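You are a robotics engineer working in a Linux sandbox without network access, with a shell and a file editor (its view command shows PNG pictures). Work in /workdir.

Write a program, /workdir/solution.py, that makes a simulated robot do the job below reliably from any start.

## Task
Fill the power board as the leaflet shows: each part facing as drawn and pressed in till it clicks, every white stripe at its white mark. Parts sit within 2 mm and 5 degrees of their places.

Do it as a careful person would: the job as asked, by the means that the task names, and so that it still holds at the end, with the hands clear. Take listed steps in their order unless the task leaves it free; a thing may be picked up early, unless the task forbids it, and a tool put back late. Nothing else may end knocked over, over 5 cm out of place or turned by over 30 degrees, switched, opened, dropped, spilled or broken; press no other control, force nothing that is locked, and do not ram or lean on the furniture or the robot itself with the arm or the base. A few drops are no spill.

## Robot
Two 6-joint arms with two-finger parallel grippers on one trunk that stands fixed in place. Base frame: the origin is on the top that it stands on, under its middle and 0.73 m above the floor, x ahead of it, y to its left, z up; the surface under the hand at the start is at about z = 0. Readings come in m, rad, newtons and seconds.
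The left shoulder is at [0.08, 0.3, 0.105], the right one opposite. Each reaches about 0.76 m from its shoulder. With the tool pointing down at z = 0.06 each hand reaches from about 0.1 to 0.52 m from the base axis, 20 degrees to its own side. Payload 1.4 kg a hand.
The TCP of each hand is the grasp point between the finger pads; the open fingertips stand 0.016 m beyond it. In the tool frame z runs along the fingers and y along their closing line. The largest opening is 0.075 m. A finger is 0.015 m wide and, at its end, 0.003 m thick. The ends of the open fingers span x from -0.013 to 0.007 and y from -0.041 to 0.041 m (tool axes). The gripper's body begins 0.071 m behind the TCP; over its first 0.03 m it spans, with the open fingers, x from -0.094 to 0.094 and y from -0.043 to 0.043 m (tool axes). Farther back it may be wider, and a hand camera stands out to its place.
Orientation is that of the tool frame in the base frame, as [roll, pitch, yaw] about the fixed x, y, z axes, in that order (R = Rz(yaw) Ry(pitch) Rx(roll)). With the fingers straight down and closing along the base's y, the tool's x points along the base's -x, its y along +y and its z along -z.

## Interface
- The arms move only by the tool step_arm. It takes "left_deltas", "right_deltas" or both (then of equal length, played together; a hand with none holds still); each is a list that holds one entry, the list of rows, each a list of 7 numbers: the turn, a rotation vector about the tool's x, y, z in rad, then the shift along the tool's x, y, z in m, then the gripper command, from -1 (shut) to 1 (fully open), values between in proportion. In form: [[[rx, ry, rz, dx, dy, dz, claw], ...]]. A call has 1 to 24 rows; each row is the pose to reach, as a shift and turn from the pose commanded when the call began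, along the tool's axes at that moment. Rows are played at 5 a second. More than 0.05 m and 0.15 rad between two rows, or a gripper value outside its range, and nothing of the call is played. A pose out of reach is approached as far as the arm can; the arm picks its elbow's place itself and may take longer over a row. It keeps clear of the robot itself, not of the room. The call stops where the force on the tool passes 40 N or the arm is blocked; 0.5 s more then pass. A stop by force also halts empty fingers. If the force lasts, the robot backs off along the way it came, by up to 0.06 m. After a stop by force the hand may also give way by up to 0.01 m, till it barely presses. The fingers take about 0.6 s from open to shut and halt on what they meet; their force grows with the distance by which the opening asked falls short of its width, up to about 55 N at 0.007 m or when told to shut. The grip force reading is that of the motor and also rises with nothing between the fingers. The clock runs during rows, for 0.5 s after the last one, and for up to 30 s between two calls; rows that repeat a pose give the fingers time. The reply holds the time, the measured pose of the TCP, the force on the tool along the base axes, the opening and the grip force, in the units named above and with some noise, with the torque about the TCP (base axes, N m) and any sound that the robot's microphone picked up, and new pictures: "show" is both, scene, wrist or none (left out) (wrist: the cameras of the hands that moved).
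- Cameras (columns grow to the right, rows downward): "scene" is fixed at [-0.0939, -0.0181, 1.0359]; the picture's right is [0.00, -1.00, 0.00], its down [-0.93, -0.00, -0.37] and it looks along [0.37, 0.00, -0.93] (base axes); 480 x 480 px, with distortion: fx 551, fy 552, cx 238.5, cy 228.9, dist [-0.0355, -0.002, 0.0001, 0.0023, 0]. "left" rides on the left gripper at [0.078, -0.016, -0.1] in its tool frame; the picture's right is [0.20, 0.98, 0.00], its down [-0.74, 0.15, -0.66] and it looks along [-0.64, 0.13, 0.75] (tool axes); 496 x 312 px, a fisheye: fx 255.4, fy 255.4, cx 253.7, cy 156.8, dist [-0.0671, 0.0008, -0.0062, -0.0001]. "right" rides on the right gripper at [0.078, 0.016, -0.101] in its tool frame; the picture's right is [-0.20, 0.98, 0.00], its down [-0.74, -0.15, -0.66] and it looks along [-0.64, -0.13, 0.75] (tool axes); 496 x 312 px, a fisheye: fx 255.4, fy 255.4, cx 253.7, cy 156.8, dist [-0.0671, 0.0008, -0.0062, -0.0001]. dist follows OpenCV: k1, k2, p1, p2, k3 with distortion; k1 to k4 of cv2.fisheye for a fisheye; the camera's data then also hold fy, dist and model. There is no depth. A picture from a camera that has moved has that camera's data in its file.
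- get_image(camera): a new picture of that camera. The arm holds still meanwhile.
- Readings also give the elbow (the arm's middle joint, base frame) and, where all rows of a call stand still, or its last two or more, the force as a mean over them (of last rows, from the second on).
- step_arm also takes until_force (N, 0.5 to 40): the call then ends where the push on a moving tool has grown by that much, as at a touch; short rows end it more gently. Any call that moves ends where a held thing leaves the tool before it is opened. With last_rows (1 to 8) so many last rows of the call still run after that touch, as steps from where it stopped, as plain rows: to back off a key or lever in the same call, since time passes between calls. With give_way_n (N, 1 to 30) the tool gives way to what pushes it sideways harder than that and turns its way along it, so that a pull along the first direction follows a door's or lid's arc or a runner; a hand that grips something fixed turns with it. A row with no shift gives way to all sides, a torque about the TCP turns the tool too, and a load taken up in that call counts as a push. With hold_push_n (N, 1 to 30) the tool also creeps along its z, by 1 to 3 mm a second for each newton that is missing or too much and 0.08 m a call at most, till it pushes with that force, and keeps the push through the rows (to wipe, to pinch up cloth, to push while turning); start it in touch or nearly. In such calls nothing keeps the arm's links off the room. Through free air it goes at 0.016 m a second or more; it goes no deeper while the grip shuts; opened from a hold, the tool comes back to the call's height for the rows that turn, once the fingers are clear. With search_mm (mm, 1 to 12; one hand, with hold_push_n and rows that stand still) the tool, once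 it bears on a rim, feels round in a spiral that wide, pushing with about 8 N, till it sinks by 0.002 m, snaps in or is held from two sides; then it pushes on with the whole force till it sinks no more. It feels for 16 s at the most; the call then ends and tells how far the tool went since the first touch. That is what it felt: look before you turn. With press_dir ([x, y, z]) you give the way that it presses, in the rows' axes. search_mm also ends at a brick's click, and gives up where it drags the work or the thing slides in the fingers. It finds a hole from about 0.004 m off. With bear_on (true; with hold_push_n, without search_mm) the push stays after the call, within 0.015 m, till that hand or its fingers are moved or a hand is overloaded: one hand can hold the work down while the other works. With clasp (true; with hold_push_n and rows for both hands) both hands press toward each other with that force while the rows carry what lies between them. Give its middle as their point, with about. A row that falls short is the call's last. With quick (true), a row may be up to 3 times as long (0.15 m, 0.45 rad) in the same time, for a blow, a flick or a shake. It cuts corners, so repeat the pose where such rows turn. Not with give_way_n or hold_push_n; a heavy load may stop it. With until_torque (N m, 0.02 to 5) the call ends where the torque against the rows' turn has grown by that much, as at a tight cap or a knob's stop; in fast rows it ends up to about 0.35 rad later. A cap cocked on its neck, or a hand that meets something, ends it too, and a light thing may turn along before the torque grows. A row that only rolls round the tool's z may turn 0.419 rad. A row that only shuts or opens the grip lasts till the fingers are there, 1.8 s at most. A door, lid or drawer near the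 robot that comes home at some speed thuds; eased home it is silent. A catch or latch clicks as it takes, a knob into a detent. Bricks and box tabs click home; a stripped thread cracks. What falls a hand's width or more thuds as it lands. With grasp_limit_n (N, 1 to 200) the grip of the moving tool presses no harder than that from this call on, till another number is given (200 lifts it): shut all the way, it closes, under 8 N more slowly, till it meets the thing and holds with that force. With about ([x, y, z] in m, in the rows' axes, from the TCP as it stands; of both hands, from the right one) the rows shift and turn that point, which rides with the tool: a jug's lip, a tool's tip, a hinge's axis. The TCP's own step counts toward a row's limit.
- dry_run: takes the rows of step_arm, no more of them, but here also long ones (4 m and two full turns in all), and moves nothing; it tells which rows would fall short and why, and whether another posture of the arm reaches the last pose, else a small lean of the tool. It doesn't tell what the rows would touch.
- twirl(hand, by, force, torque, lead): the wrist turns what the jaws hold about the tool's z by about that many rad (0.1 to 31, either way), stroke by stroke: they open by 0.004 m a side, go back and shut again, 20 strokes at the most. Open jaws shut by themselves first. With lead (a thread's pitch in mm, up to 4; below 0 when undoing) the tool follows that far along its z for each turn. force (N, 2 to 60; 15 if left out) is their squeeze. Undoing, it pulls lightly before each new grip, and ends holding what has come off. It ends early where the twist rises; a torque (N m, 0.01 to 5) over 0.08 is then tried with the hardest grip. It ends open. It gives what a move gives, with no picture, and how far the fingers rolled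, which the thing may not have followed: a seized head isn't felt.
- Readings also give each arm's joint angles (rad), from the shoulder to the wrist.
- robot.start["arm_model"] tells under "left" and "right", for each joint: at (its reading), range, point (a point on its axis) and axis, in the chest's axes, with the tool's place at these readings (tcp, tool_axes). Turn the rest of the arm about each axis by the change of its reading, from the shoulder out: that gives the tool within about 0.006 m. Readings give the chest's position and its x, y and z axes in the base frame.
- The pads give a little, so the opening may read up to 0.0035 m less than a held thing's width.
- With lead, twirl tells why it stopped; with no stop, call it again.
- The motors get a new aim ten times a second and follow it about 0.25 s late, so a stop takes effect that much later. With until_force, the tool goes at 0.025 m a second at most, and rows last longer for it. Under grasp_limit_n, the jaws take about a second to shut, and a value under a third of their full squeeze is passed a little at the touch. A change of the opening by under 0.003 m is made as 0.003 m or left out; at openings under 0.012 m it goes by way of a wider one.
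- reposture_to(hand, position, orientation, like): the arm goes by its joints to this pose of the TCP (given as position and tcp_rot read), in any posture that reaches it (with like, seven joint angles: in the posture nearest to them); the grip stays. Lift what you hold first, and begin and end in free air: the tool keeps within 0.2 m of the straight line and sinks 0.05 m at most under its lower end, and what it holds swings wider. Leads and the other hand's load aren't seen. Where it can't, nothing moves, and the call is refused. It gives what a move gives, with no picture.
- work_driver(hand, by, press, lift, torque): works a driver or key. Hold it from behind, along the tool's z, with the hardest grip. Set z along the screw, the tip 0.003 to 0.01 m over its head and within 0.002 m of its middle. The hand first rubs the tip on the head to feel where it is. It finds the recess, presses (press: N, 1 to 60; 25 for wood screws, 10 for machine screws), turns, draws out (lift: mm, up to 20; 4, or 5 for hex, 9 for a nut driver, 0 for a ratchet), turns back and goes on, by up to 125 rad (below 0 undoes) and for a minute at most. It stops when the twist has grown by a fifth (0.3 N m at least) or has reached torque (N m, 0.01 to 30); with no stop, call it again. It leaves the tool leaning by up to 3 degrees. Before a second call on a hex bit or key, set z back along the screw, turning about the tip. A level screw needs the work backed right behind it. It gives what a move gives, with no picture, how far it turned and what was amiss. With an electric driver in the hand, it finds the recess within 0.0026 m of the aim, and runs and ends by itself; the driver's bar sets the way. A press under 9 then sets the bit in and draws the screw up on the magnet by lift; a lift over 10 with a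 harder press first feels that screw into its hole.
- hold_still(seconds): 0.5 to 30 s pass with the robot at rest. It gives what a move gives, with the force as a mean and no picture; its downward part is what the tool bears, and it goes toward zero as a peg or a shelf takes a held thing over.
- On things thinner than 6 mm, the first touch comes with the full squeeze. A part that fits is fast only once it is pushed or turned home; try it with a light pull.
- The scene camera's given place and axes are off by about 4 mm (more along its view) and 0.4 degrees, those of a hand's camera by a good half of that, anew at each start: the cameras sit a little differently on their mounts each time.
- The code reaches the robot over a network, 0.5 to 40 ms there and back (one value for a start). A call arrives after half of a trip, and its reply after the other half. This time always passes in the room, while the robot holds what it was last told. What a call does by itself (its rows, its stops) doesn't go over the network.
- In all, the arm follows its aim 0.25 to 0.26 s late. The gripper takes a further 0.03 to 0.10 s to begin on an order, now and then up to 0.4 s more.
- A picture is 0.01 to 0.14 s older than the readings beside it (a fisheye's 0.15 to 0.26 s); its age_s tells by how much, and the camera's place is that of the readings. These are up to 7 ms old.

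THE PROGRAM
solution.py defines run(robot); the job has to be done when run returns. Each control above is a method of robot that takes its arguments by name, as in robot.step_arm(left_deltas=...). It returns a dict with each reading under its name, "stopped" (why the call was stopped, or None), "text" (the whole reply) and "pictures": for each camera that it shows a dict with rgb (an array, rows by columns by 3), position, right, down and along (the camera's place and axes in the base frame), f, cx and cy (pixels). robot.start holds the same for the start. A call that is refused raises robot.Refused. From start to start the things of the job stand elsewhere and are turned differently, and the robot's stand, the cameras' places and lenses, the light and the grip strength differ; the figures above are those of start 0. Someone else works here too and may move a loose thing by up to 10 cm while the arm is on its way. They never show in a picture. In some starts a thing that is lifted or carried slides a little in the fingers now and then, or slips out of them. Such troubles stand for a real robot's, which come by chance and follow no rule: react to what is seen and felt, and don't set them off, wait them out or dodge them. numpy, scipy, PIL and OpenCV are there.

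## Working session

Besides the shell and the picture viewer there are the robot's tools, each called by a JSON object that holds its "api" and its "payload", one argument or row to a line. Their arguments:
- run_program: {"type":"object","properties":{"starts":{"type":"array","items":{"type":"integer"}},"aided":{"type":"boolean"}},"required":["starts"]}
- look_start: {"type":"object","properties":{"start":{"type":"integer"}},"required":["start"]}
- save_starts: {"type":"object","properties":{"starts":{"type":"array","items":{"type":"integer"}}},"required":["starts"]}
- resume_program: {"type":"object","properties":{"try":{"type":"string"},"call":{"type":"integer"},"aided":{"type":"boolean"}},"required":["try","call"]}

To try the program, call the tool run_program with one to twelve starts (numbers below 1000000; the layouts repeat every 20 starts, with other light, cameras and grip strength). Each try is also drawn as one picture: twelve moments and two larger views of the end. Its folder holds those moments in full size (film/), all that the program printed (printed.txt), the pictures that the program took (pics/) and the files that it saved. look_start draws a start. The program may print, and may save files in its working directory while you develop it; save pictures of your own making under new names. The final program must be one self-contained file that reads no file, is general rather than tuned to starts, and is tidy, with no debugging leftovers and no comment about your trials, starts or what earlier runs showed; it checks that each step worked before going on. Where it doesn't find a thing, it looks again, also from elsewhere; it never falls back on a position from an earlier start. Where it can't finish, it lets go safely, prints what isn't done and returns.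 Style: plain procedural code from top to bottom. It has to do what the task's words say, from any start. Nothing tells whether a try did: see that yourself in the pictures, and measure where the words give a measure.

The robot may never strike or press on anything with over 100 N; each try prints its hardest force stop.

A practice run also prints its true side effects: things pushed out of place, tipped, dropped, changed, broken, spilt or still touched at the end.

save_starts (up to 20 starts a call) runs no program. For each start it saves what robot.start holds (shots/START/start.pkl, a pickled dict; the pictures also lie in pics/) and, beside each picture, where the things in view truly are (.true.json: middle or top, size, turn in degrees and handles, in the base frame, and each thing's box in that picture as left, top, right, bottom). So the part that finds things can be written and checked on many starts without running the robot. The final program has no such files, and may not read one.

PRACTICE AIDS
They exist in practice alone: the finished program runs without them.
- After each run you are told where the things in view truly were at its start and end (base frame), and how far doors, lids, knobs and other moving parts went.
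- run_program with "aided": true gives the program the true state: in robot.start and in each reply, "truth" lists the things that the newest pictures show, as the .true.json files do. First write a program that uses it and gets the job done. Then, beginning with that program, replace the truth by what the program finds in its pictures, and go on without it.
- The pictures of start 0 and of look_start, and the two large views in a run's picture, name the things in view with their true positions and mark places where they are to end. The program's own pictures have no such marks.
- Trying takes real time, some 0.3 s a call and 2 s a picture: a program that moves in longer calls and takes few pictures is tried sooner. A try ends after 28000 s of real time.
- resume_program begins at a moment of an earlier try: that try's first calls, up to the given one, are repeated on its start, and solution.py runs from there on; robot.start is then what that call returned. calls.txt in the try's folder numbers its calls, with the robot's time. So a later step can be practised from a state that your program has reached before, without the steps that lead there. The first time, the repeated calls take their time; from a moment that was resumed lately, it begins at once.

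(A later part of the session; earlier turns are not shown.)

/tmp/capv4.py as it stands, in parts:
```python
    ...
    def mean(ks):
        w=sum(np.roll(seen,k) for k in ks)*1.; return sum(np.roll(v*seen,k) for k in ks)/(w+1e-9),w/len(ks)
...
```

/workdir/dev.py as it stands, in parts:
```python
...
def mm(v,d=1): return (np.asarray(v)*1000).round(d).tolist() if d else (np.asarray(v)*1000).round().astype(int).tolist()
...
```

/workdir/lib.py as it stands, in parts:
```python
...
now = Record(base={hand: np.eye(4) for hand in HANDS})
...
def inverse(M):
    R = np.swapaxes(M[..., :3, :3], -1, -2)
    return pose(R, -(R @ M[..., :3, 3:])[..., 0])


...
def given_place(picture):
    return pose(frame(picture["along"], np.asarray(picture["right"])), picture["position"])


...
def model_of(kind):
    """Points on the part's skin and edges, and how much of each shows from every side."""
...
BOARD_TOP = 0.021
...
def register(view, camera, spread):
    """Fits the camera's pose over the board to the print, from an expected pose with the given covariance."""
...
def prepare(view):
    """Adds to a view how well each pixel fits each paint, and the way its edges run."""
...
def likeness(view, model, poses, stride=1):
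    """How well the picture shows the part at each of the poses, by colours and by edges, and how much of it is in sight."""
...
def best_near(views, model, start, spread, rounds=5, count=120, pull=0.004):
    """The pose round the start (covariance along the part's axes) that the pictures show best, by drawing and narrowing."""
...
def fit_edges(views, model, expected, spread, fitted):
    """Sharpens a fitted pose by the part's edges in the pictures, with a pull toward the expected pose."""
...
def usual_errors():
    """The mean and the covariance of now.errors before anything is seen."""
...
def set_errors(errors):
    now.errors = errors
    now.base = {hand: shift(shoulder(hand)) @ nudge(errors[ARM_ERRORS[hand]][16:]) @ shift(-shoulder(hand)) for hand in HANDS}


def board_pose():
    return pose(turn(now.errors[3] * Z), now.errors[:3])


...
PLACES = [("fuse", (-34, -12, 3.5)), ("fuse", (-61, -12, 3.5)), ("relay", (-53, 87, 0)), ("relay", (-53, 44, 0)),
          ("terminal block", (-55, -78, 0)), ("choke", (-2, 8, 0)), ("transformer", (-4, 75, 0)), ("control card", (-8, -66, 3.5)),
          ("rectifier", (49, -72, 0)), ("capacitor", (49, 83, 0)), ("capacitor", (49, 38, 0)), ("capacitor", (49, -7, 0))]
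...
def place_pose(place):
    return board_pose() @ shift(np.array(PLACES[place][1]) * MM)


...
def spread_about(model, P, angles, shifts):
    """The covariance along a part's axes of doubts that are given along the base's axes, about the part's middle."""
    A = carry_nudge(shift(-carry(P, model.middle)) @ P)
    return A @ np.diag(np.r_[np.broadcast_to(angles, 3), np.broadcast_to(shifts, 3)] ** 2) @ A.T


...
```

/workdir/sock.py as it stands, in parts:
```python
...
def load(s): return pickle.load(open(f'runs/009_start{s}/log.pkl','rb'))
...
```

View /workdir/v/b.png

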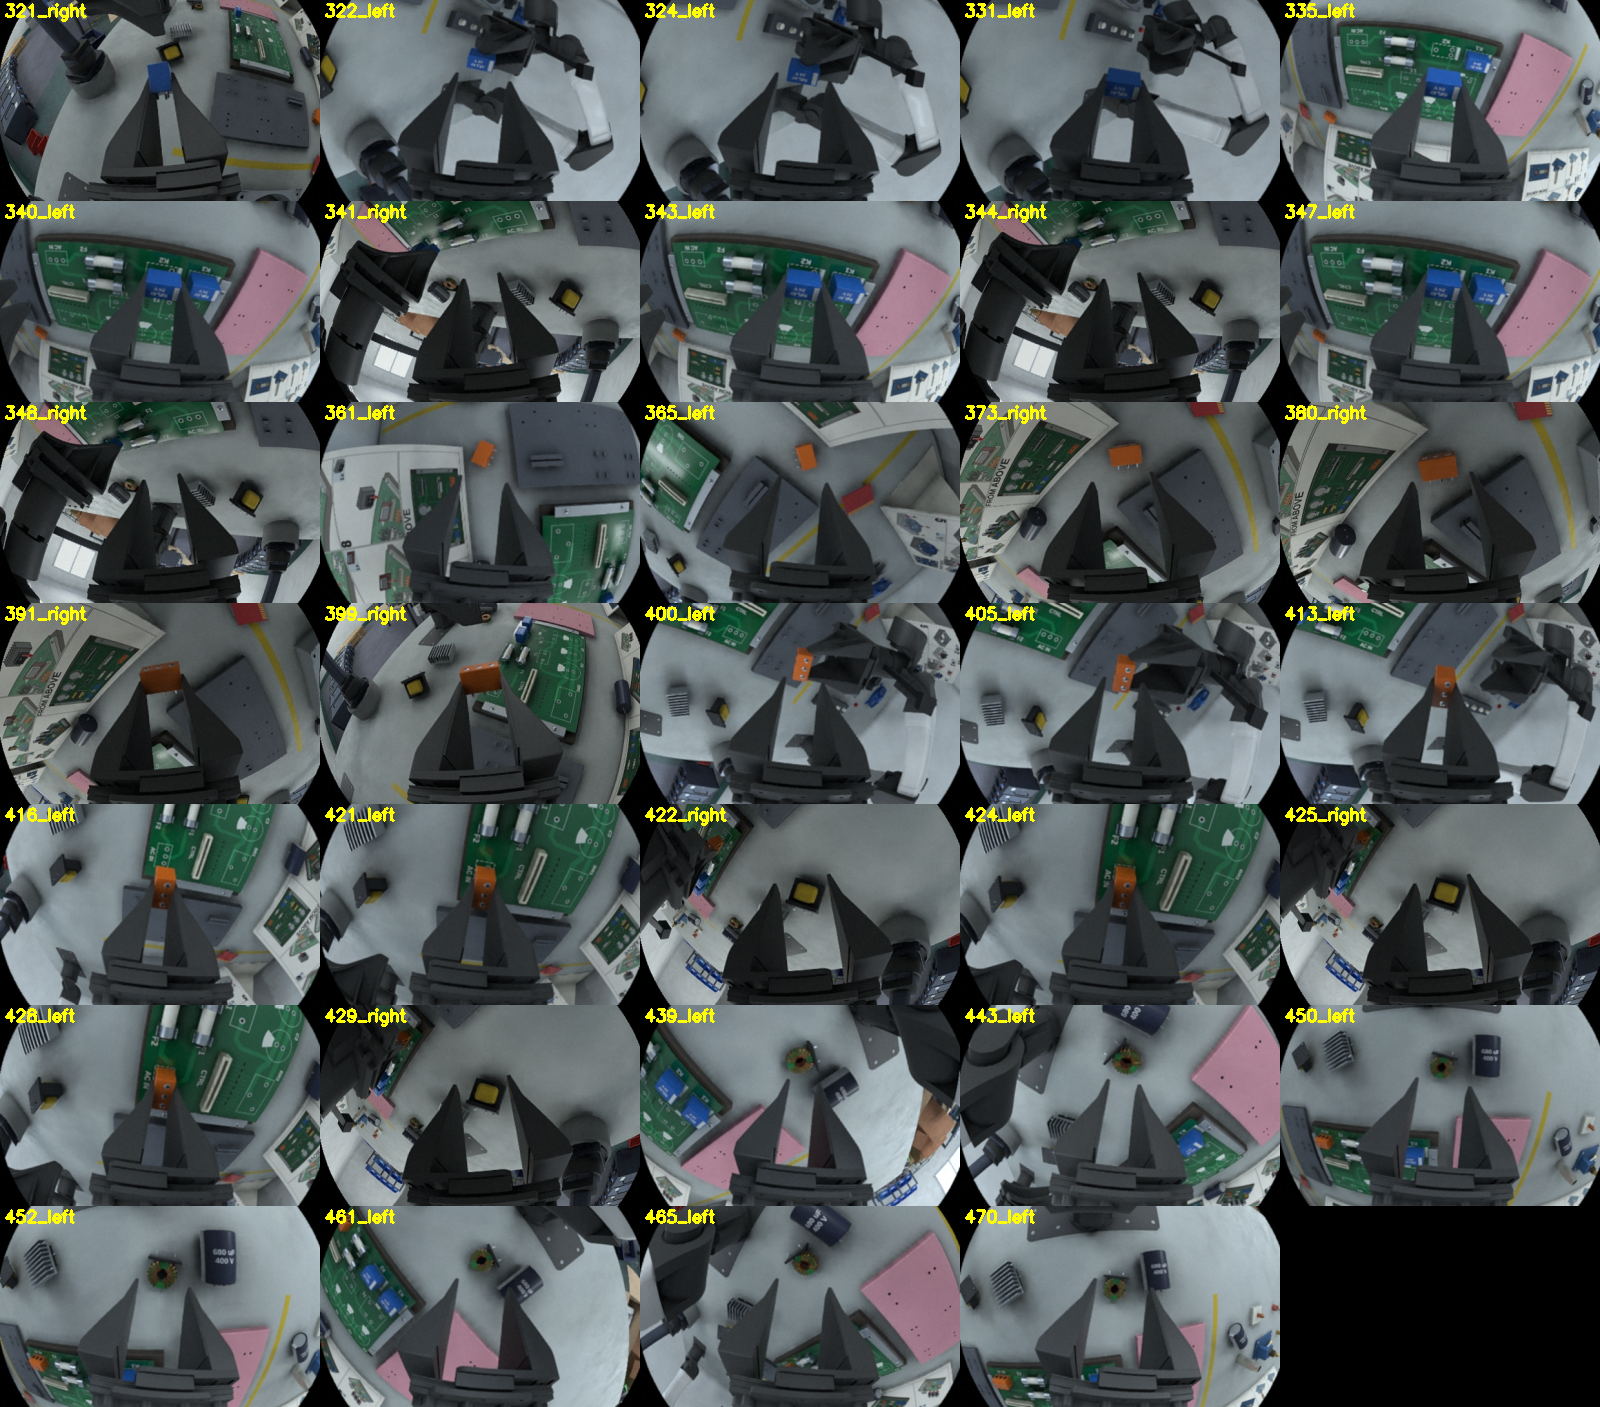

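View /workdir/v/c.png

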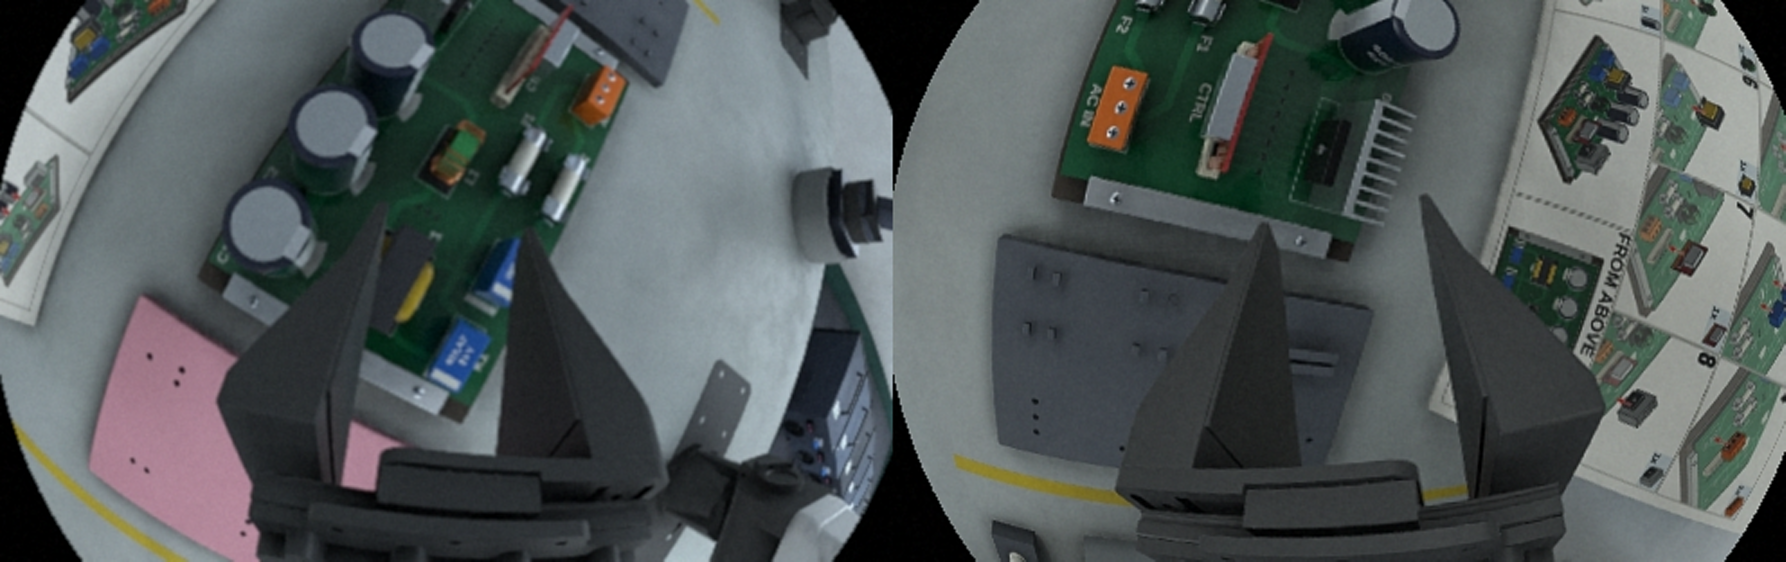

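```bash
cd /workdir; cat src/10_board.py | sed -n '/^def print_search/,$p'; sed -n '/^def place_view/,/^def /p' src/20_calib.py; cat src/15_sight.py | head -150; cat offl.py | head -40
```

```text
def print_search(view, camera, reach, headings, heights):
    """The camera's pose over the board at which the green of the picture best matches the board, and that match."""
    wanted = cv2.resize(greenness(PRINT), None, fx=0.25, fy=0.25, interpolation=cv2.INTER_AREA)
    green, best = cv2.GaussianBlur(greenness(view.rgb), (0, 0), 0.7), (-1, camera)
    for heading, height in zip(*grid(headings, heights)):
        guess = pose(turn(heading * Z), height * Z) @ camera
        match = cv2.matchTemplate(from_above(view.lens, green, guess, PRINT_SPAN + reach, 2), wanted, cv2.TM_CCOEFF_NORMED)
        if match.max() > best[0]:
            cell = np.unravel_index(match.argmax(), match.shape)
            best = match.max(), shift(np.r_[2 * np.array(cell) - reach, 0] * MM) @ guess
    return best


def print_matches(view, camera, reach):
    """Marks of the print that are found within reach (mm) of where they are expected: points, pixels, quality."""
    above = from_above(view.lens, view.grey, camera, PRINT_SPAN, PRINT_STEP)
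    free = from_above(view.lens, view.free, camera, PRINT_SPAN, PRINT_STEP)
    w, found = int(reach / PRINT_STEP), []
    for x, y, half in MARKS:
        r, c, h = *np.round((PRINT_SPAN - (x, y)) / PRINT_STEP).astype(int), int(half / PRINT_STEP)
        point = np.r_[PRINT_SPAN - np.array([r, c]) * PRINT_STEP, 0] * MM
        line = camera[:3, 3] - point
        grain = np.linalg.norm(line) / view.lens["f"] / (PRINT_STEP * MM) / np.sqrt(max(unit(line)[2], 0.01))
        if min(r, c) < h + w or free[r - h:r + h + 1, c - h:c + h + 1].min() < 0.9 or grain > 6:
            continue
        patch = cv2.GaussianBlur(PRINT_GREY[r - h - 6:r + h + 7, c - h - 6:c + h + 7], (0, 0), 0.65 * grain)[6:-6, 6:-6]
        match = cv2.matchTemplate(above[r - h - w:r + h + w + 1, c - h - w:c + h + w + 1], patch, cv2.TM_CCOEFF_NORMED)
        i, j = np.unravel_index(match.argmax(), match.shape)
        if match[i, j] > 0.75 and 0 < i < match.shape[0] - 1 and 0 < j < match.shape[1] - 1:
            off = np.array([i - w + peak(*match[i - 1:i + 2, j]), j - w + peak(*match[i, j - 1:j + 2]), 0])
            found.append([*point, *project(view.lens, carry(inverse(camera), point - off * PRINT_STEP * MM)), match[i, j]])
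    found = np.array(found).reshape(-1, 6)
    return found[:, :3], found[:, 3:5], found[:, 5]


def peak(before, at, after):
    """Where the top of a parabola through three values lies."""
    return (before - after) / (2 * (before + after - 2 * at) - 1e-9)


def fit_camera(lens, camera, spread, points, pixels, quality):
    """The camera's pose from matched points and an expected pose; the points' information, their pull and their number."""
    fitted, trust = camera, np.linalg.inv(spread)
    noise = 0.12 + 1.2 * (1 - quality)
    for tolerance in (1000, 30, 12, 8, 5, 3, 2, 2, 2):
        seen = carry(inverse(fitted), points)
        miss = (pixels - project(lens, seen)) / noise[:, None]
        weight = 1 / (1 + (miss ** 2).sum(1) / tolerance ** 2) ** 2
        J = -pixel_jacobian(lens, seen) @ motion_jacobian(seen) / noise[:, None, None]
        told = np.einsum("n,nai,naj->ij", weight, J, J)
        pull = np.einsum("n,nai,na->i", weight, J, miss)
        fitted = fitted @ nudge(np.linalg.solve(told + trust, pull + trust @ gap(fitted, camera)))
    return fitted, told, trust @ gap(camera, fitted), int((weight > 0.3).sum())


def register(view, camera, spread):
    """Fits the camera's pose over the board to the print, from an expected pose with the given covariance."""
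    J = motion_jacobian(inverse(camera)[:3, 3])
    doubt = np.sqrt(np.trace(J @ spread @ J.T)) / MM
    best, starts, reaches, leeway = (camera, np.zeros((6, 6)), np.zeros(6), 0), [camera], (3.5, 1.5) if doubt < 2.2 else (6.5, 3, 1.5), spread
    if (from_above(view.lens, greenness(view.rgb), camera, PRINT_SPAN, 4) > 0.12).mean() < (0.15 if doubt > 4 else 0.02):
        return best
    if doubt > 4:
        reach = 2 * int(min(doubt + 4, 25))
        found = print_search(view, camera, reach, np.arange(-2, 3) * reach / 1200, np.array([-1, 0, 1]) * reach / 4000)[1]
        around = np.array([(0, 0, 0), (1, 1, 0), (-1, -1, 0), (1, -1, 0), (-1, 1, 0)]) * 0.006
        starts = [shift(step) @ start for step in around for start in (found, camera)]
        reaches, leeway = (6, 4, 2.5, 1.5), np.diag([0.06] * 3 + [0.02] * 3) ** 2
    for start in starts:
        result = (start,)
        for reach in reaches:
            result = fit_camera(view.lens, start, leeway, *print_matches(view, result[0], reach))
        miss = gap(camera, result[0])
        if result[3] > best[3] and miss @ np.linalg.solve(spread, miss) < 150 and (doubt <= 4 or result[3] >= 18):
            best = result
        if best[3] >= 30:
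            break
    return best
def place_view(view):
    """Sets the camera's pose of a hand's picture from the joint angles and, where it shows, from the board. An arm under strain teaches nothing."""
    (camera, J), strained = expected_camera(view.hand, view.q), now.strained[view.hand]
    novice = sum(sight.hand == view.hand for sight in now.sights) < 5
    for spread in (now.spread, now.first_spread)[:1 + novice]:
        fitted, told, pull, view.marks = register(view, camera, J @ spread @ J.T + READING_NOISE * (9 if strained else 1))
        if view.marks >= 18:
            break
    if view.marks >= 10 and not strained:
        now.sights = [s for s in now.sights if s.hand != view.hand or s.marks > view.marks + 5 or abs(s.q - view.q).max() > 0.15]
        now.sights.append(Record(hand=view.hand, q=view.q, camera=fitted, told=told, pull=pull, marks=view.marks))
        calibrate()
    view.camera = board_pose() @ (fitted if view.marks >= 4 else camera)


# ---------------------------------------------------------------- finding a part's pose in a picture

def prepare(view):
    """Adds to a view how well each pixel fits each paint, and the way its edges run."""
    log = np.log(cv2.GaussianBlur(view.rgb, (0, 0), 0.5) + 8)
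    tone = np.stack([log[..., 0] - log[..., 1], log[..., 2] - log[..., 1], log[..., 1]], -1)
    few = tone[::3, ::3].reshape(-1, 3)
    grey = few[(abs(few[:, :2]).max(1) < 0.22) & (few[:, 2] >= np.percentile(few[:, 2], 55))]
    view.tone = tone - np.float32(np.median(grey, 0) if len(grey) > 50 else [0, 0, 4.9])
    width, counts = np.float32([0.04, 0.04, 0.12]), (80, 80, 40)
    cells = np.ravel_multi_index(tuple(np.moveaxis((view.tone / width + (40, 40, 28)).astype(int), -1, 0)), counts, mode="clip")
    usual = ndimage.gaussian_filter(np.bincount(cells.ravel(), minlength=np.prod(counts)).reshape(counts) / cells.size / width.prod(), 0.8)
    view.usual, view.fits = np.log(usual + 0.03).astype(np.float32).ravel()[cells], {}
    smooth = cv2.GaussianBlur(log, (0, 0), 0.6)
    gx, gy = cv2.Sobel(smooth, cv2.CV_32F, 1, 0) / 8, cv2.Sobel(smooth, cv2.CV_32F, 0, 1) / 8
    xx, yy, xy = (gx * gx).sum(-1), (gy * gy).sum(-1), (gx * gy).sum(-1)
    view.busy = 4 * cv2.GaussianBlur((xx + yy) / (xx + yy + 0.005), (0, 0), 2)
    view.grain = cv2.GaussianBlur(np.stack([yy - xx, -2 * xy], -1) / (xx + yy + 0.005)[..., None], (0, 0), 0.7)


@cache
def looks_of(paint):
    """The share, mean and spread of each tone that a paint can take: plain, in deep shade, under glare, or in the green of the board."""
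    mean, spread = np.reshape(PAINTS[paint], (2, 3))
    light = np.exp(2.2 * (mean[2] + np.r_[mean[0], 0, mean[1]]))
    looks = [(1, mean, spread), (0.15, mean * [1.25, 1.4, 1] - [0, 0, 0.5], spread), (0.1, mean * [0.9, 0.8, 1] - [0, 0, 1], spread)]
    for white in (0.12, 0.35, 0.9, 2):
        red, green, blue = np.log(light + white) / 2.2
        washed = white / (light[1] + white)
        looks.append((0.08, (red - green, blue - green, green), spread * (1 - washed) + np.array([0.07, 0.05, 0.17]) * washed))
    if np.hypot(*mean[:2]) > 0.5:
        looks.append((0.2, mean - [0.33, 0.3, 0], np.clip(spread, 0.13, [0.17, 0.25, 0.3])))
    return looks + [(0.2, (-0.17, -0.05, -0.55), (0.08, 0.04, 0.25))] * (paint == "metal")


def paint_fit(view, paint):
    """The log odds, for each pixel, that it shows this paint."""
    if paint not in view.fits:
        odds = [np.float32(np.log(share / 15.75 / np.prod(spread))) - (view.tone - np.float32(mean)) ** 2 @ (0.5 / np.float32(spread) ** 2)
                for share, mean, spread in looks_of(paint)]
        view.fits[paint] = np.clip(np.max(odds, 0) - view.usual, -2, 3)
    return view.fits[paint]


def in_sight(view, points):
    """The pixels of points in the camera's frame, and whether nothing known stands before them."""
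    pixels = project(view.lens, points)
    return pixels, sample(view.depth, pixels, cv2.INTER_NEAREST) > np.sqrt((points * points).sum(-1)) - 0.002


def likeness(view, model, poses, stride=1):
    """How well the picture shows the part at each of the poses, by colours and by edges, and how much of it is in sight."""
    M = (inverse(view.camera) @ poses).astype(np.float32)
    side = ((inverse(M)[:, :3, 3] - model.middle) @ SIGHT_LINES.T).argmax(1)
    used = np.flatnonzero(model.skin_shown[np.unique(side)].any(0))[::stride]
    pixels, seen = in_sight(view, carry(M, model.skin[used].astype(np.float32)))
    area, colours = model.skin_shown[:, used][side], 0
    for paint in np.unique(model.paint[used]):
        own = model.paint[used] == paint
        colours += (sample(paint_fit(view, list(PAINTS)[paint]), pixels[:, own]) * area[:, own] * seen[:, own]).sum(1)
    colours, share = colours / area.sum(1).mean(), (area * seen).sum(1) / area.sum(1)
    used = np.flatnonzero(model.edge_shown[np.unique(side)].any(0))[::stride]
    pixels, seen = in_sight(view, carry(M, model.edge[used].astype(np.float32)))
    way = unit(project(view.lens, carry(M, (model.edge + model.along * MM)[used].astype(np.float32))) - pixels)
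    grain, length = sample(view.grain, pixels), model.edge_shown[:, used][side]
    edges = grain[..., 0] * (way[..., 0] ** 2 - way[..., 1] ** 2) + grain[..., 1] * 2 * way[..., 0] * way[..., 1]
    return colours / 3 + (edges * length * seen).sum(1) / length.sum(1), share


def marking_matches(view, model, P):
    """For each of the part's markings that would show at the pose P: how well it stands out there (0 to 1), and how much that counts."""
    M = inverse(view.camera) @ P
    corners = project(view.lens, carry(M, model.corners)).clip(0, 500)
    pixels = np.stack(np.meshgrid(*[np.arange(low - 2, high + 3) for low, high in zip(corners.min(0), corners.max(0))]), -1)
    paint, ranges = (values.reshape(pixels.shape[:2]) for values in paints_along(model, M, rays(view.lens, pixels).reshape(-1, 3)))
    seen = ndimage.binary_erosion((paint >= 0) & (sample(view.depth, pixels, cv2.INTER_NEAREST) > ranges - 0.002), iterations=2)
    tone, ground = sample(view.tone, pixels), model.paints[0]
    for mark in set(model.paints) - {ground}:
        mask = ndimage.gaussian_filter((paint == mark) * 1.0, 1.3)
        near = seen & ndimage.binary_dilation(paint == mark, iterations=5) & ~ndimage.binary_dilation((paint != mark) & (paint != ground) & (paint >= 0))
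        if near.sum() > 10:
            contrast = np.subtract(*[list(PAINTS.values())[k][:3] for k in (mark, ground)])
            telling = contrast * [1, 1, 0.1]
            wanted, found = (values - values.mean() for values in (mask[near], tone[near] @ telling / (contrast @ telling)))
            size, overlap = wanted @ wanted + 1e-6, max(wanted @ found, 0)
            yield min(overlap / size, 1) * overlap / np.sqrt(size * (found @ found) + 1e-9), size ** 2 / (size ** 2 + 100)


def marking_score(view, model, P):
    """The log odds that the part's markings stand out from its ground colour where the pose P puts them; zero where none would show."""
    return sum(4.5 * np.tanh((match - 0.5) / 0.3) * weight for match, weight in marking_matches(view, model, P))


def pin_score(view, model, P):
    """The log odds that thin bright lines show where the pose P puts the part's pins."""
    M, scores = inverse(view.camera) @ P, []
    eye = inverse(M)[:3, 3]
    for points in model.pins:
        pixels, seen = in_sight(view, carry(M, points))
        if seen.all() and not hidden(model, points + 0.002 * unit(eye - points), eye).any():
            along = pixels[-1] - pixels[0]
            profile = sample(view.tone, pixels[:, None] + np.arange(-4.5, 4.6, 0.5)[:, None] * unit(along[::-1] * [1, -1]))[..., 2].mean(0)
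            ridge = (profile[5:-5] - np.maximum(profile[:-10], profile[10:])).max()
            scores.append(np.clip((ridge - 0.055) / 0.04, -0.5, 1) * min(np.linalg.norm(along) / 2.5, 1))
    return 1.5 * np.mean(scores) if scores else 0


def tab_scores(view, P):
    """For each turn of a capacitor about its axis, in steps of 10 degrees: the log odds that its white tab bridges the dark rim of its top there."""
    M, (angle, radius) = inverse(view.camera) @ P, grid(np.arange(72) * np.pi / 36, np.arange(12, 15.1, 0.5) * MM)
    pixels, seen = in_sight(view, carry(M, 0.0502 * Z - radius[:, None] * turns(2, angle)[:, :, 0]))
    grey, seen = sample(view.tone, pixels)[:, 2].reshape(72, -1), seen.reshape(72, -1)[:, :4].all(1) * 1.0
    bridged = grey[:, 2:].min(1) - 0.7 * grey[:, :3].mean(1)
    shares, sums = ([np.mean([np.roll(values, k) for k in steps], 0) for steps in (range(-3, 4), range(6, 10), range(-9, -5))] for values in (seen, seen * bridged))
    tab, before, after = np.divide(sums, np.add(shares, 1e-9))
    beside = np.where(shares[1] * shares[2] > 0, np.maximum(before, after), before + after)
    weight = shares[0] * np.minimum(shares[1] + shares[2], 1) * seen.mean() * (unit(inverse(M)[:3, 3] - 0.05 * Z)[2] > 0.25)
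    return (np.clip((tab - beside - 0.15) / 0.035, -3.5, 7) * weight)[::2]


def fins_astray(view, P):
    """By how many fins (-1, 0 or 1) a rectifier lies farther along than the pose P. Where its eight grooves can't be counted, zero."""
    M, counts = inverse(view.camera) @ P, [np.zeros(3)]
    for normal, ends in ((Z, ((1, 0, 40), (11, 0, 40))), (-Z, ((1, 0, 0), (11, 0, 0))), (X, ((14, 0, 5), (14, 0, 35)))):
        across = np.linspace(*ends, 9) * MM
        pixels, seen = in_sight(view, carry(M, across + np.arange(-104, 105)[:, None, None] * FIN_PITCH / 20 * Y))
        if unit(inverse(M)[:3, 3] - across[4]) @ normal > 0.4 and seen.mean(1).min() > 0.6:
            grey = (sample(view.tone, pixels)[..., 2] * seen).sum(1) / seen.sum(1)
            grooves = np.clip((np.minimum(grey[:-20], grey[20:]) - ndimage.uniform_filter1d(grey, 7)[10:-10]) / 0.2, -0.3, 1)
            counts.append([max(grooves[first + k::20][:8].sum() for k in range(9)) for first in (0, 20, 40)])
    counts = max(counts, key=max)
    return np.argmax(counts) - 1 if max(counts) > max(7.7, counts[1] + 0.6) else 0


def nudges(v):
    return pose(Rotation.from_rotvec(v[:, :3]).as_matrix(), v[:, 3:])


def best_near(views, model, start, spread, rounds=5, count=120, pull=0.004):
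    """The pose round the start (covariance along the part's axes) that the pictures show best, by drawing and narrowing."""
    trust, mean, scatter = np.linalg.inv(spread), np.zeros(6), spread
    for _ in range(rounds):
        v = mean + now.chance.normal(size=(count, 6)) @ np.linalg.cholesky(scatter).T
        v[0] = mean
        scores = sum(likeness(view, model, start @ nudges(v), 2)[0] for view in views) / len(views) - pull * ((v @ trust) * v).sum(1)
        best = v[np.argsort(-scores)[:count // 10]]
        mean, scatter = best.mean(0), 0.8 * np.cov(best.T) + 0.12 * scatter
    return start @ nudge(mean)
# offline helpers: rebuild logged views
from dev import *
def stream(path):
    with open(path,'rb') as f:
        while f.peek(1):
            try: yield pickle.load(f)
            except EOFError: return
def revive(d,but=None):
    v=Record(hand=d['hand'],lens=d['lens'],marks=d['marks'],rgb=d['rgb'].astype(np.float32),camera=d['camera'],balls=d['balls'],truth=d['truth'],board=d['board'],things=d['things'],tag=d['tag'])
    v.grey=v.rgb[...,:2].mean(-1); prepare(v); return v
def occlude(v,P,model):
    c=carry(P,model.middle)
    blocks=[b for k,Q,h,p in v.things if np.linalg.norm(carry(Q,model_of(k).middle)-c)>.012 for b in thing_blocks(Record(kind=k),Q)]
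    v.depth=depth_image(v,v.balls,blocks)
def true_flip(v,kind,P):
    """index of the flip of P that agrees with the truth, or None"""
    m=model_of(kind); c=carry(P,m.middle); T=[t for t in v.truth if KIND.get(t['name'])==kind]
    if not T: return None
    t=min(T,key=lambda t:np.linalg.norm(t['centre']-c))
    if np.linalg.norm(t['centre']-c)>.015: return None
    Q=P@flips_of(kind)
    yaw=np.degrees(np.arctan2(-Q[:,1,1],-Q[:,0,1])); tilt=np.degrees(np.arccos(Q[:,2,2].clip(-1,1)))
    e=abs((yaw-t['yaw']+180)%360-180)*np.hypot(Q[:,0,1],Q[:,1,1])+abs(tilt-t['tilt'])*2
    if t['centre'][2]<.024 and abs(t['tilt']-90)<3: e=e+30*(Q[:,2,0]<0)
    o=np.argsort(e)
    return o[0] if e[o[0]]<25 and e[o[1]]-e[o[0]]>20 else None
def survey(run):
    """views of a logged survey, and the true things"""
    V=[]
    for vd in stream(f"runs/{run.replace('_','_start')}/views.pkl"):
        if not any(w in vd['tag'] for w in('find_board','learn_arm','run','sweep','search')): break
        V.append(vd)
    set_errors(V[-1]['errors']); now.things=[]; now.chance=np.random.default_rng(0); now.unseen=[]; now.lost=[]
    T={}
    for vd in V:
        for t in vd['truth']: T[t['name'],tuple(np.round(t['centre'],2))]=t
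    B=true_board(list(T.values())); truth=[]
    for t in T.values():
        if t['name'] in KIND and all(np.linalg.norm(np.subtract(t['centre'],o['centre']))>.01 for o in truth): truth.append(t)
    truth=[Record(kind=KIND[t['name']],t=t,P=board_pose()@inverse(B)@true_pose(t),c=carry(board_pose()@inverse(B),np.array(t['centre']))) for t in truth]
```

```bash
cd /workdir; cat > /tmp/k1.py <<'EOF'
from dev import *
import lib,json,glob,sys
run,bx,by=sys.argv[1],float(sys.argv[2]),float(sys.argv[3]); lo,hi=int(sys.argv[4]),int(sys.argv[5]); places=list(map(int,sys.argv[6:]))
now.chance=np.random.default_rng(0); e,_=usual_errors(); e[:4]=bx,by,BOARD_TOP,0; set_errors(e); now.things=[]
for f in sorted(glob.glob(f'runs/{run}/pics/*.png'),key=lambda f:int(os.path.basename(f).split('_')[0])):
    n,h=os.path.basename(f)[:-4].split('_')
    if h=='scene' or not lo<=int(n)<=hi: continue
    j=json.load(open(f[:-4]+'.json')); rgb=cv2.imread(f)[...,::-1].astype(np.float32)
    v=Record(hand=h,lens=j,rgb=rgb,grey=rgb[...,:2].mean(-1),camera=given_place(j),marks=0); v.free=np.ones(rgb.shape[:2],np.float32)
    cam,_,_,m=register(v,inverse(board_pose())@v.camera,np.diag([0.04]*3+[0.012]*3)**2)
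    if m<12: continue
    v.camera=board_pose()@cam; prepare(v); v.depth=np.full(rgb.shape[:2],9,np.float32)
    out=[]
    for p in places:
        md=model_of(PLACES[p][0]); P0=place_pose(p); sp=spread_about(md,P0,0.015,0.0025)
        P=best_near([v],md,P0,sp,5,100); P=fit_edges([v],md,P0,sp,P); (s,),(sh,)=likeness(v,md,P[None])
        out.append(f"{p}: s{s:.2f}/{sh:.2f} {mm(P[:3,3]-P0[:3,3])}")
    print(n,h[0],'m',m,*out,flush=True)
EOF
time PYTHONPATH=.:$PYTHONPATH timeout 500 python /tmp/k1.py 041_start218 0.35 0.2 255 1200 2 3
```

```text
258 l m 38 2: s-0.32/1.00 [1.8, -4.9, -4.8] 3: s-0.16/1.00 [1.7, -2.1, 2.9]
261 l m 40 2: s0.64/1.00 [-1.9, 3.1, 8.4] 3: s-0.19/1.00 [1.2, -0.2, -7.3]
262 r m 47 2: s0.62/1.00 [4.7, 2.0, 9.7] 3: s-0.54/1.00 [-2.3, -1.5, 0.6]
265 l m 39 2: s0.65/1.00 [-0.6, 2.4, 1.4] 3: s-0.19/1.00 [1.3, -2.2, -3.9]
266 r m 39 2: s0.56/1.00 [2.9, 2.1, 2.8] 3: s-0.58/1.00 [-1.7, -1.5, 0.2]
269 l m 39 2: s0.63/1.00 [-0.2, 1.5, 0.0] 3: s-0.19/1.00 [1.2, -0.6, -4.7]
270 r m 39 2: s0.50/1.00 [2.4, 1.5, 0.9] 3: s-0.55/1.00 [-2.1, -1.6, 0.4]
321 r m 49 2: s1.06/1.00 [-0.3, -0.8, -1.3] 3: s0.38/1.00 [-2.8, 2.9, 5.1]
335 l m 42 2: s1.36/1.00 [1.4, 0.7, -2.8] 3: s-0.40/1.00 [-1.5, -1.5, -1.0]
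340 l m 37 2: s1.04/1.00 [1.3, 0.5, -2.0] 3: s1.06/1.00 [0.3, 1.5, 8.3]
341 r m 31 2: s0.05/1.00 [0.6, -2.5, -3.8] 3: s-0.13/1.00 [5.1, 3.1, -0.1]
343 l m 33 2: s0.89/1.00 [1.2, 0.7, -2.0] 3: s0.96/1.00 [2.5, 0.2, 2.2]
344 r m 28 2: s-0.62/1.00 [-1.1, -1.6, -3.1] 3: s-0.21/1.00 [0.8, 1.0, 1.5]
347 l m 34 2: s0.91/1.00 [1.1, 0.6, -1.8] 3: s0.95/1.00 [1.9, -0.1, 1.6]
348 r m 28 2: s-0.56/1.00 [2.2, -3.4, -6.5] 3: s-0.26/1.00 [1.3, 0.2, 0.8]
361 l m 22 2: s0.00/0.00 [0.0, 0.0, 0.0] 3: s0.38/0.51 [-0.3, 1.1, -0.3]
365 l m 25 2: s0.00/0.00 [0.0, 0.0, 0.0] 3: s0.00/0.00 [0.0, 0.0, 0.0]
399 r m 53 2: s1.08/1.00 [-0.5, 1.6, -1.1] 3: s1.14/1.00 [-0.8, 1.8, -1.3]
416 l m 28 2: s0.00/0.00 [0.0, 0.0, 0.0] 3: s0.00/0.00 [0.0, 0.0, 0.0]
421 l m 28 2: s0.00/0.00 [0.0, 0.0, 0.0] 3: s0.00/0.00 [0.0, 0.0, 0.0]
424 l m 24 2: s0.00/0.00 [0.0, 0.0, 0.0] 3: s0.00/0.00 [0.0, 0.0, 0.0]
428 l m 24 2: s0.00/0.00 [0.0, 0.0, 0.0] 3: s0.00/0.00 [0.0, 0.0, 0.0]
439 l m 24 2: s1.08/1.00 [1.2, 0.4, -1.5] 3: s1.19/1.00 [-1.5, -0.7, 0.6]
461 l m 48 2: s1.36/1.00 [1.3, -0.1, -1.4] 3: s1.42/1.00 [-1.3, -0.4, 0.7]
483 l m 42 2: s0.90/1.00 [3.4, 2.0, 2.0] 3: s1.33/1.00 [-1.6, -0.7, 0.4]
492 l m 41 2: s0.30/1.00 [2.2, 1.8, 2.6] 3: s1.17/1.00 [1.5, 0.1, -1.0]
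494 l m 23 2: s0.11/1.00 [1.4, 1.8, 4.7] 3: s1.11/1.00 [0.7, -0.0, -1.2]
503 l m 35 2: s0.79/1.00 [3.6, 2.0, 1.5] 3: s1.29/1.00 [0.3, -0.8, -0.7]
513 l m 43 2: s0.97/1.00 [3.3, 2.8, 1.9] 3: s1.25/1.00 [0.9, -0.7, -1.2]
515 l m 36 2: s0.89/1.00 [3.3, 2.3, 2.5] 3: s1.17/1.00 [0.0, -0.6, -0.7]
530 l m 34 2: s0.94/1.00 [4.2, 1.9, 0.5] 3: s1.22/1.00 [1.2, -1.4, -1.8]
535 l m 21 2: s-0.56/1.00 [2.7, 1.6, 4.1] 3: s-0.55/1.00 [-2.2, 0.6, -1.5]
550 r m 48 2: s1.12/1.00 [4.5, -3.3, -4.8] 3: s1.08/1.00 [-1.0, -0.8, 0.3]
552 r m 46 2: s1.06/1.00 [1.7, -2.9, -5.3] 3: s1.06/1.00 [-0.9, -0.8, 0.6]
572 r m 43 2: s1.16/1.00 [3.2, 0.0, 2.1] 3: s1.31/1.00 [-1.0, -0.3, 0.3]
574 r m 50 2: s1.14/1.00 [3.1, 0.2, 1.7] 3: s1.22/1.00 [-0.1, 0.1, 0.0]
611 l m 46 2: s0.87/1.00 [3.8, 3.0, 1.1] 3: s1.38/1.00 [1.0, -0.8, -1.4]
635 r m 23 2: s-0.26/1.00 [1.1, 1.5, 4.8] 3: s1.13/1.00 [2.4, 0.9, -0.8]
654 l m 35 2: s0.03/0.10 [0.0, -0.0, 0.0] 3: s1.52/1.00 [-1.1, -0.9, -2.8]
659 l m 35 2: s0.12/0.12 [1.1, 1.6, 0.0] 3: s1.42/1.00 [-1.0, -0.9, -1.7]
660 r m 29 2: s1.04/1.00 [3.1, -0.8, 2.7] 3: s1.17/1.00 [-1.7, -2.4, 1.4]
662 l m 32 2: s0.00/0.00 [1.8, 2.8, -0.7] 3: s1.41/1.00 [-1.0, -1.0, -1.8]
663 r m 20 2: s1.00/1.00 [3.3, -0.8, 2.5] 3: s1.20/1.00 [0.1, 0.9, -0.5]
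677 l m 37 2: s0.21/0.19 [3.2, 2.2, 3.1] 3: s1.28/1.00 [-0.8, -0.7, -0.0]
687 r m 31 2: s0.98/1.00 [3.2, 0.8, 2.9] 3: s1.25/1.00 [0.7, 1.4, -0.6]
699 r m 20 2: s1.06/1.00 [3.7, 0.9, 3.5] 3: s1.36/1.00 [0.3, 0.7, -0.4]
708 r m 31 2: s0.26/0.23 [-0.5, -2.4, -3.7] 3: s0.59/0.61 [-0.1, 0.1, -0.2]
724 l m 27 2: s1.17/1.00 [3.6, 1.9, 0.3] 3: s1.49/1.00 [-0.2, -1.0, 0.6]
728 r m 34 2: s0.58/1.00 [2.9, 1.3, 0.6] 3: s1.13/1.00 [-0.6, 1.6, -1.2]
731 r m 32 2: s0.56/1.00 [0.3, 1.8, 2.6] 3: s1.05/1.00 [-0.7, 1.7, -1.3]
788 l m 30 2: s0.85/1.00 [3.1, 2.2, 3.3] 3: s1.21/1.00 [-1.7, -2.1, 1.6]
792 l m 18 2: s0.72/1.00 [3.2, 1.7, 2.5] 3: s1.17/1.00 [0.8, 1.6, -1.3]
793 r m 27 2: s-0.63/1.00 [2.1, 0.5, -0.4] 3: s-0.58/1.00 [-3.5, -1.3, -1.1]
796 r m 28 2: s-0.36/1.00 [5.0, 2.0, 2.7] 3: s-0.58/1.00 [-7.1, -1.2, 2.1]
812 l m 23 2: s-0.16/1.00 [-0.2, 1.4, 1.5] 3: s-0.61/1.00 [6.5, -0.8, 4.2]
855 r m 35 2: s-0.62/1.00 [-2.4, -1.3, -2.6] 3: s-0.32/1.00 [-1.8, 0.6, 0.7]
858 r m 33 2: s-0.62/1.00 [-2.9, 0.1, -0.0] 3: s-0.25/1.00 [-1.9, 0.8, 0.5]
862 r m 34 2: s-0.62/1.00 [-2.1, -0.9, -2.5] 3: s-0.40/1.00 [0.5, 0.3, 0.0]
868 r m 27 2: s-0.65/1.00 [-3.9, 0.4, -0.1] 3: s-0.38/1.00 [0.9, 0.1, 0.4]
872 r m 30 2: s-0.65/1.00 [-0.5, -1.5, -3.8] 3: s-0.32/1.00 [0.9, 0.3, 0.1]
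887 l m 32 2: s0.03/0.02 [2.3, -0.6, -2.0] 3: s0.00/0.00 [0.0, 0.0, 0.0]
891 l m 28 2: s0.88/1.00 [-0.1, 4.2, 0.2] 3: s0.62/1.00 [-3.6, 0.7, -2.3]
987 l m 23 2: s0.85/0.70 [2.5, 3.4, -0.4] 3: s0.00/0.00 [0.0, 0.0, 0.0]
990 l m 20 2: s0.76/0.95 [5.0, 2.3, 2.4] 3: s0.00/0.00 [0.0, 0.0, 0.0]
real	1m14.475s
user	1m17.826s
sys	0m2.246s
```

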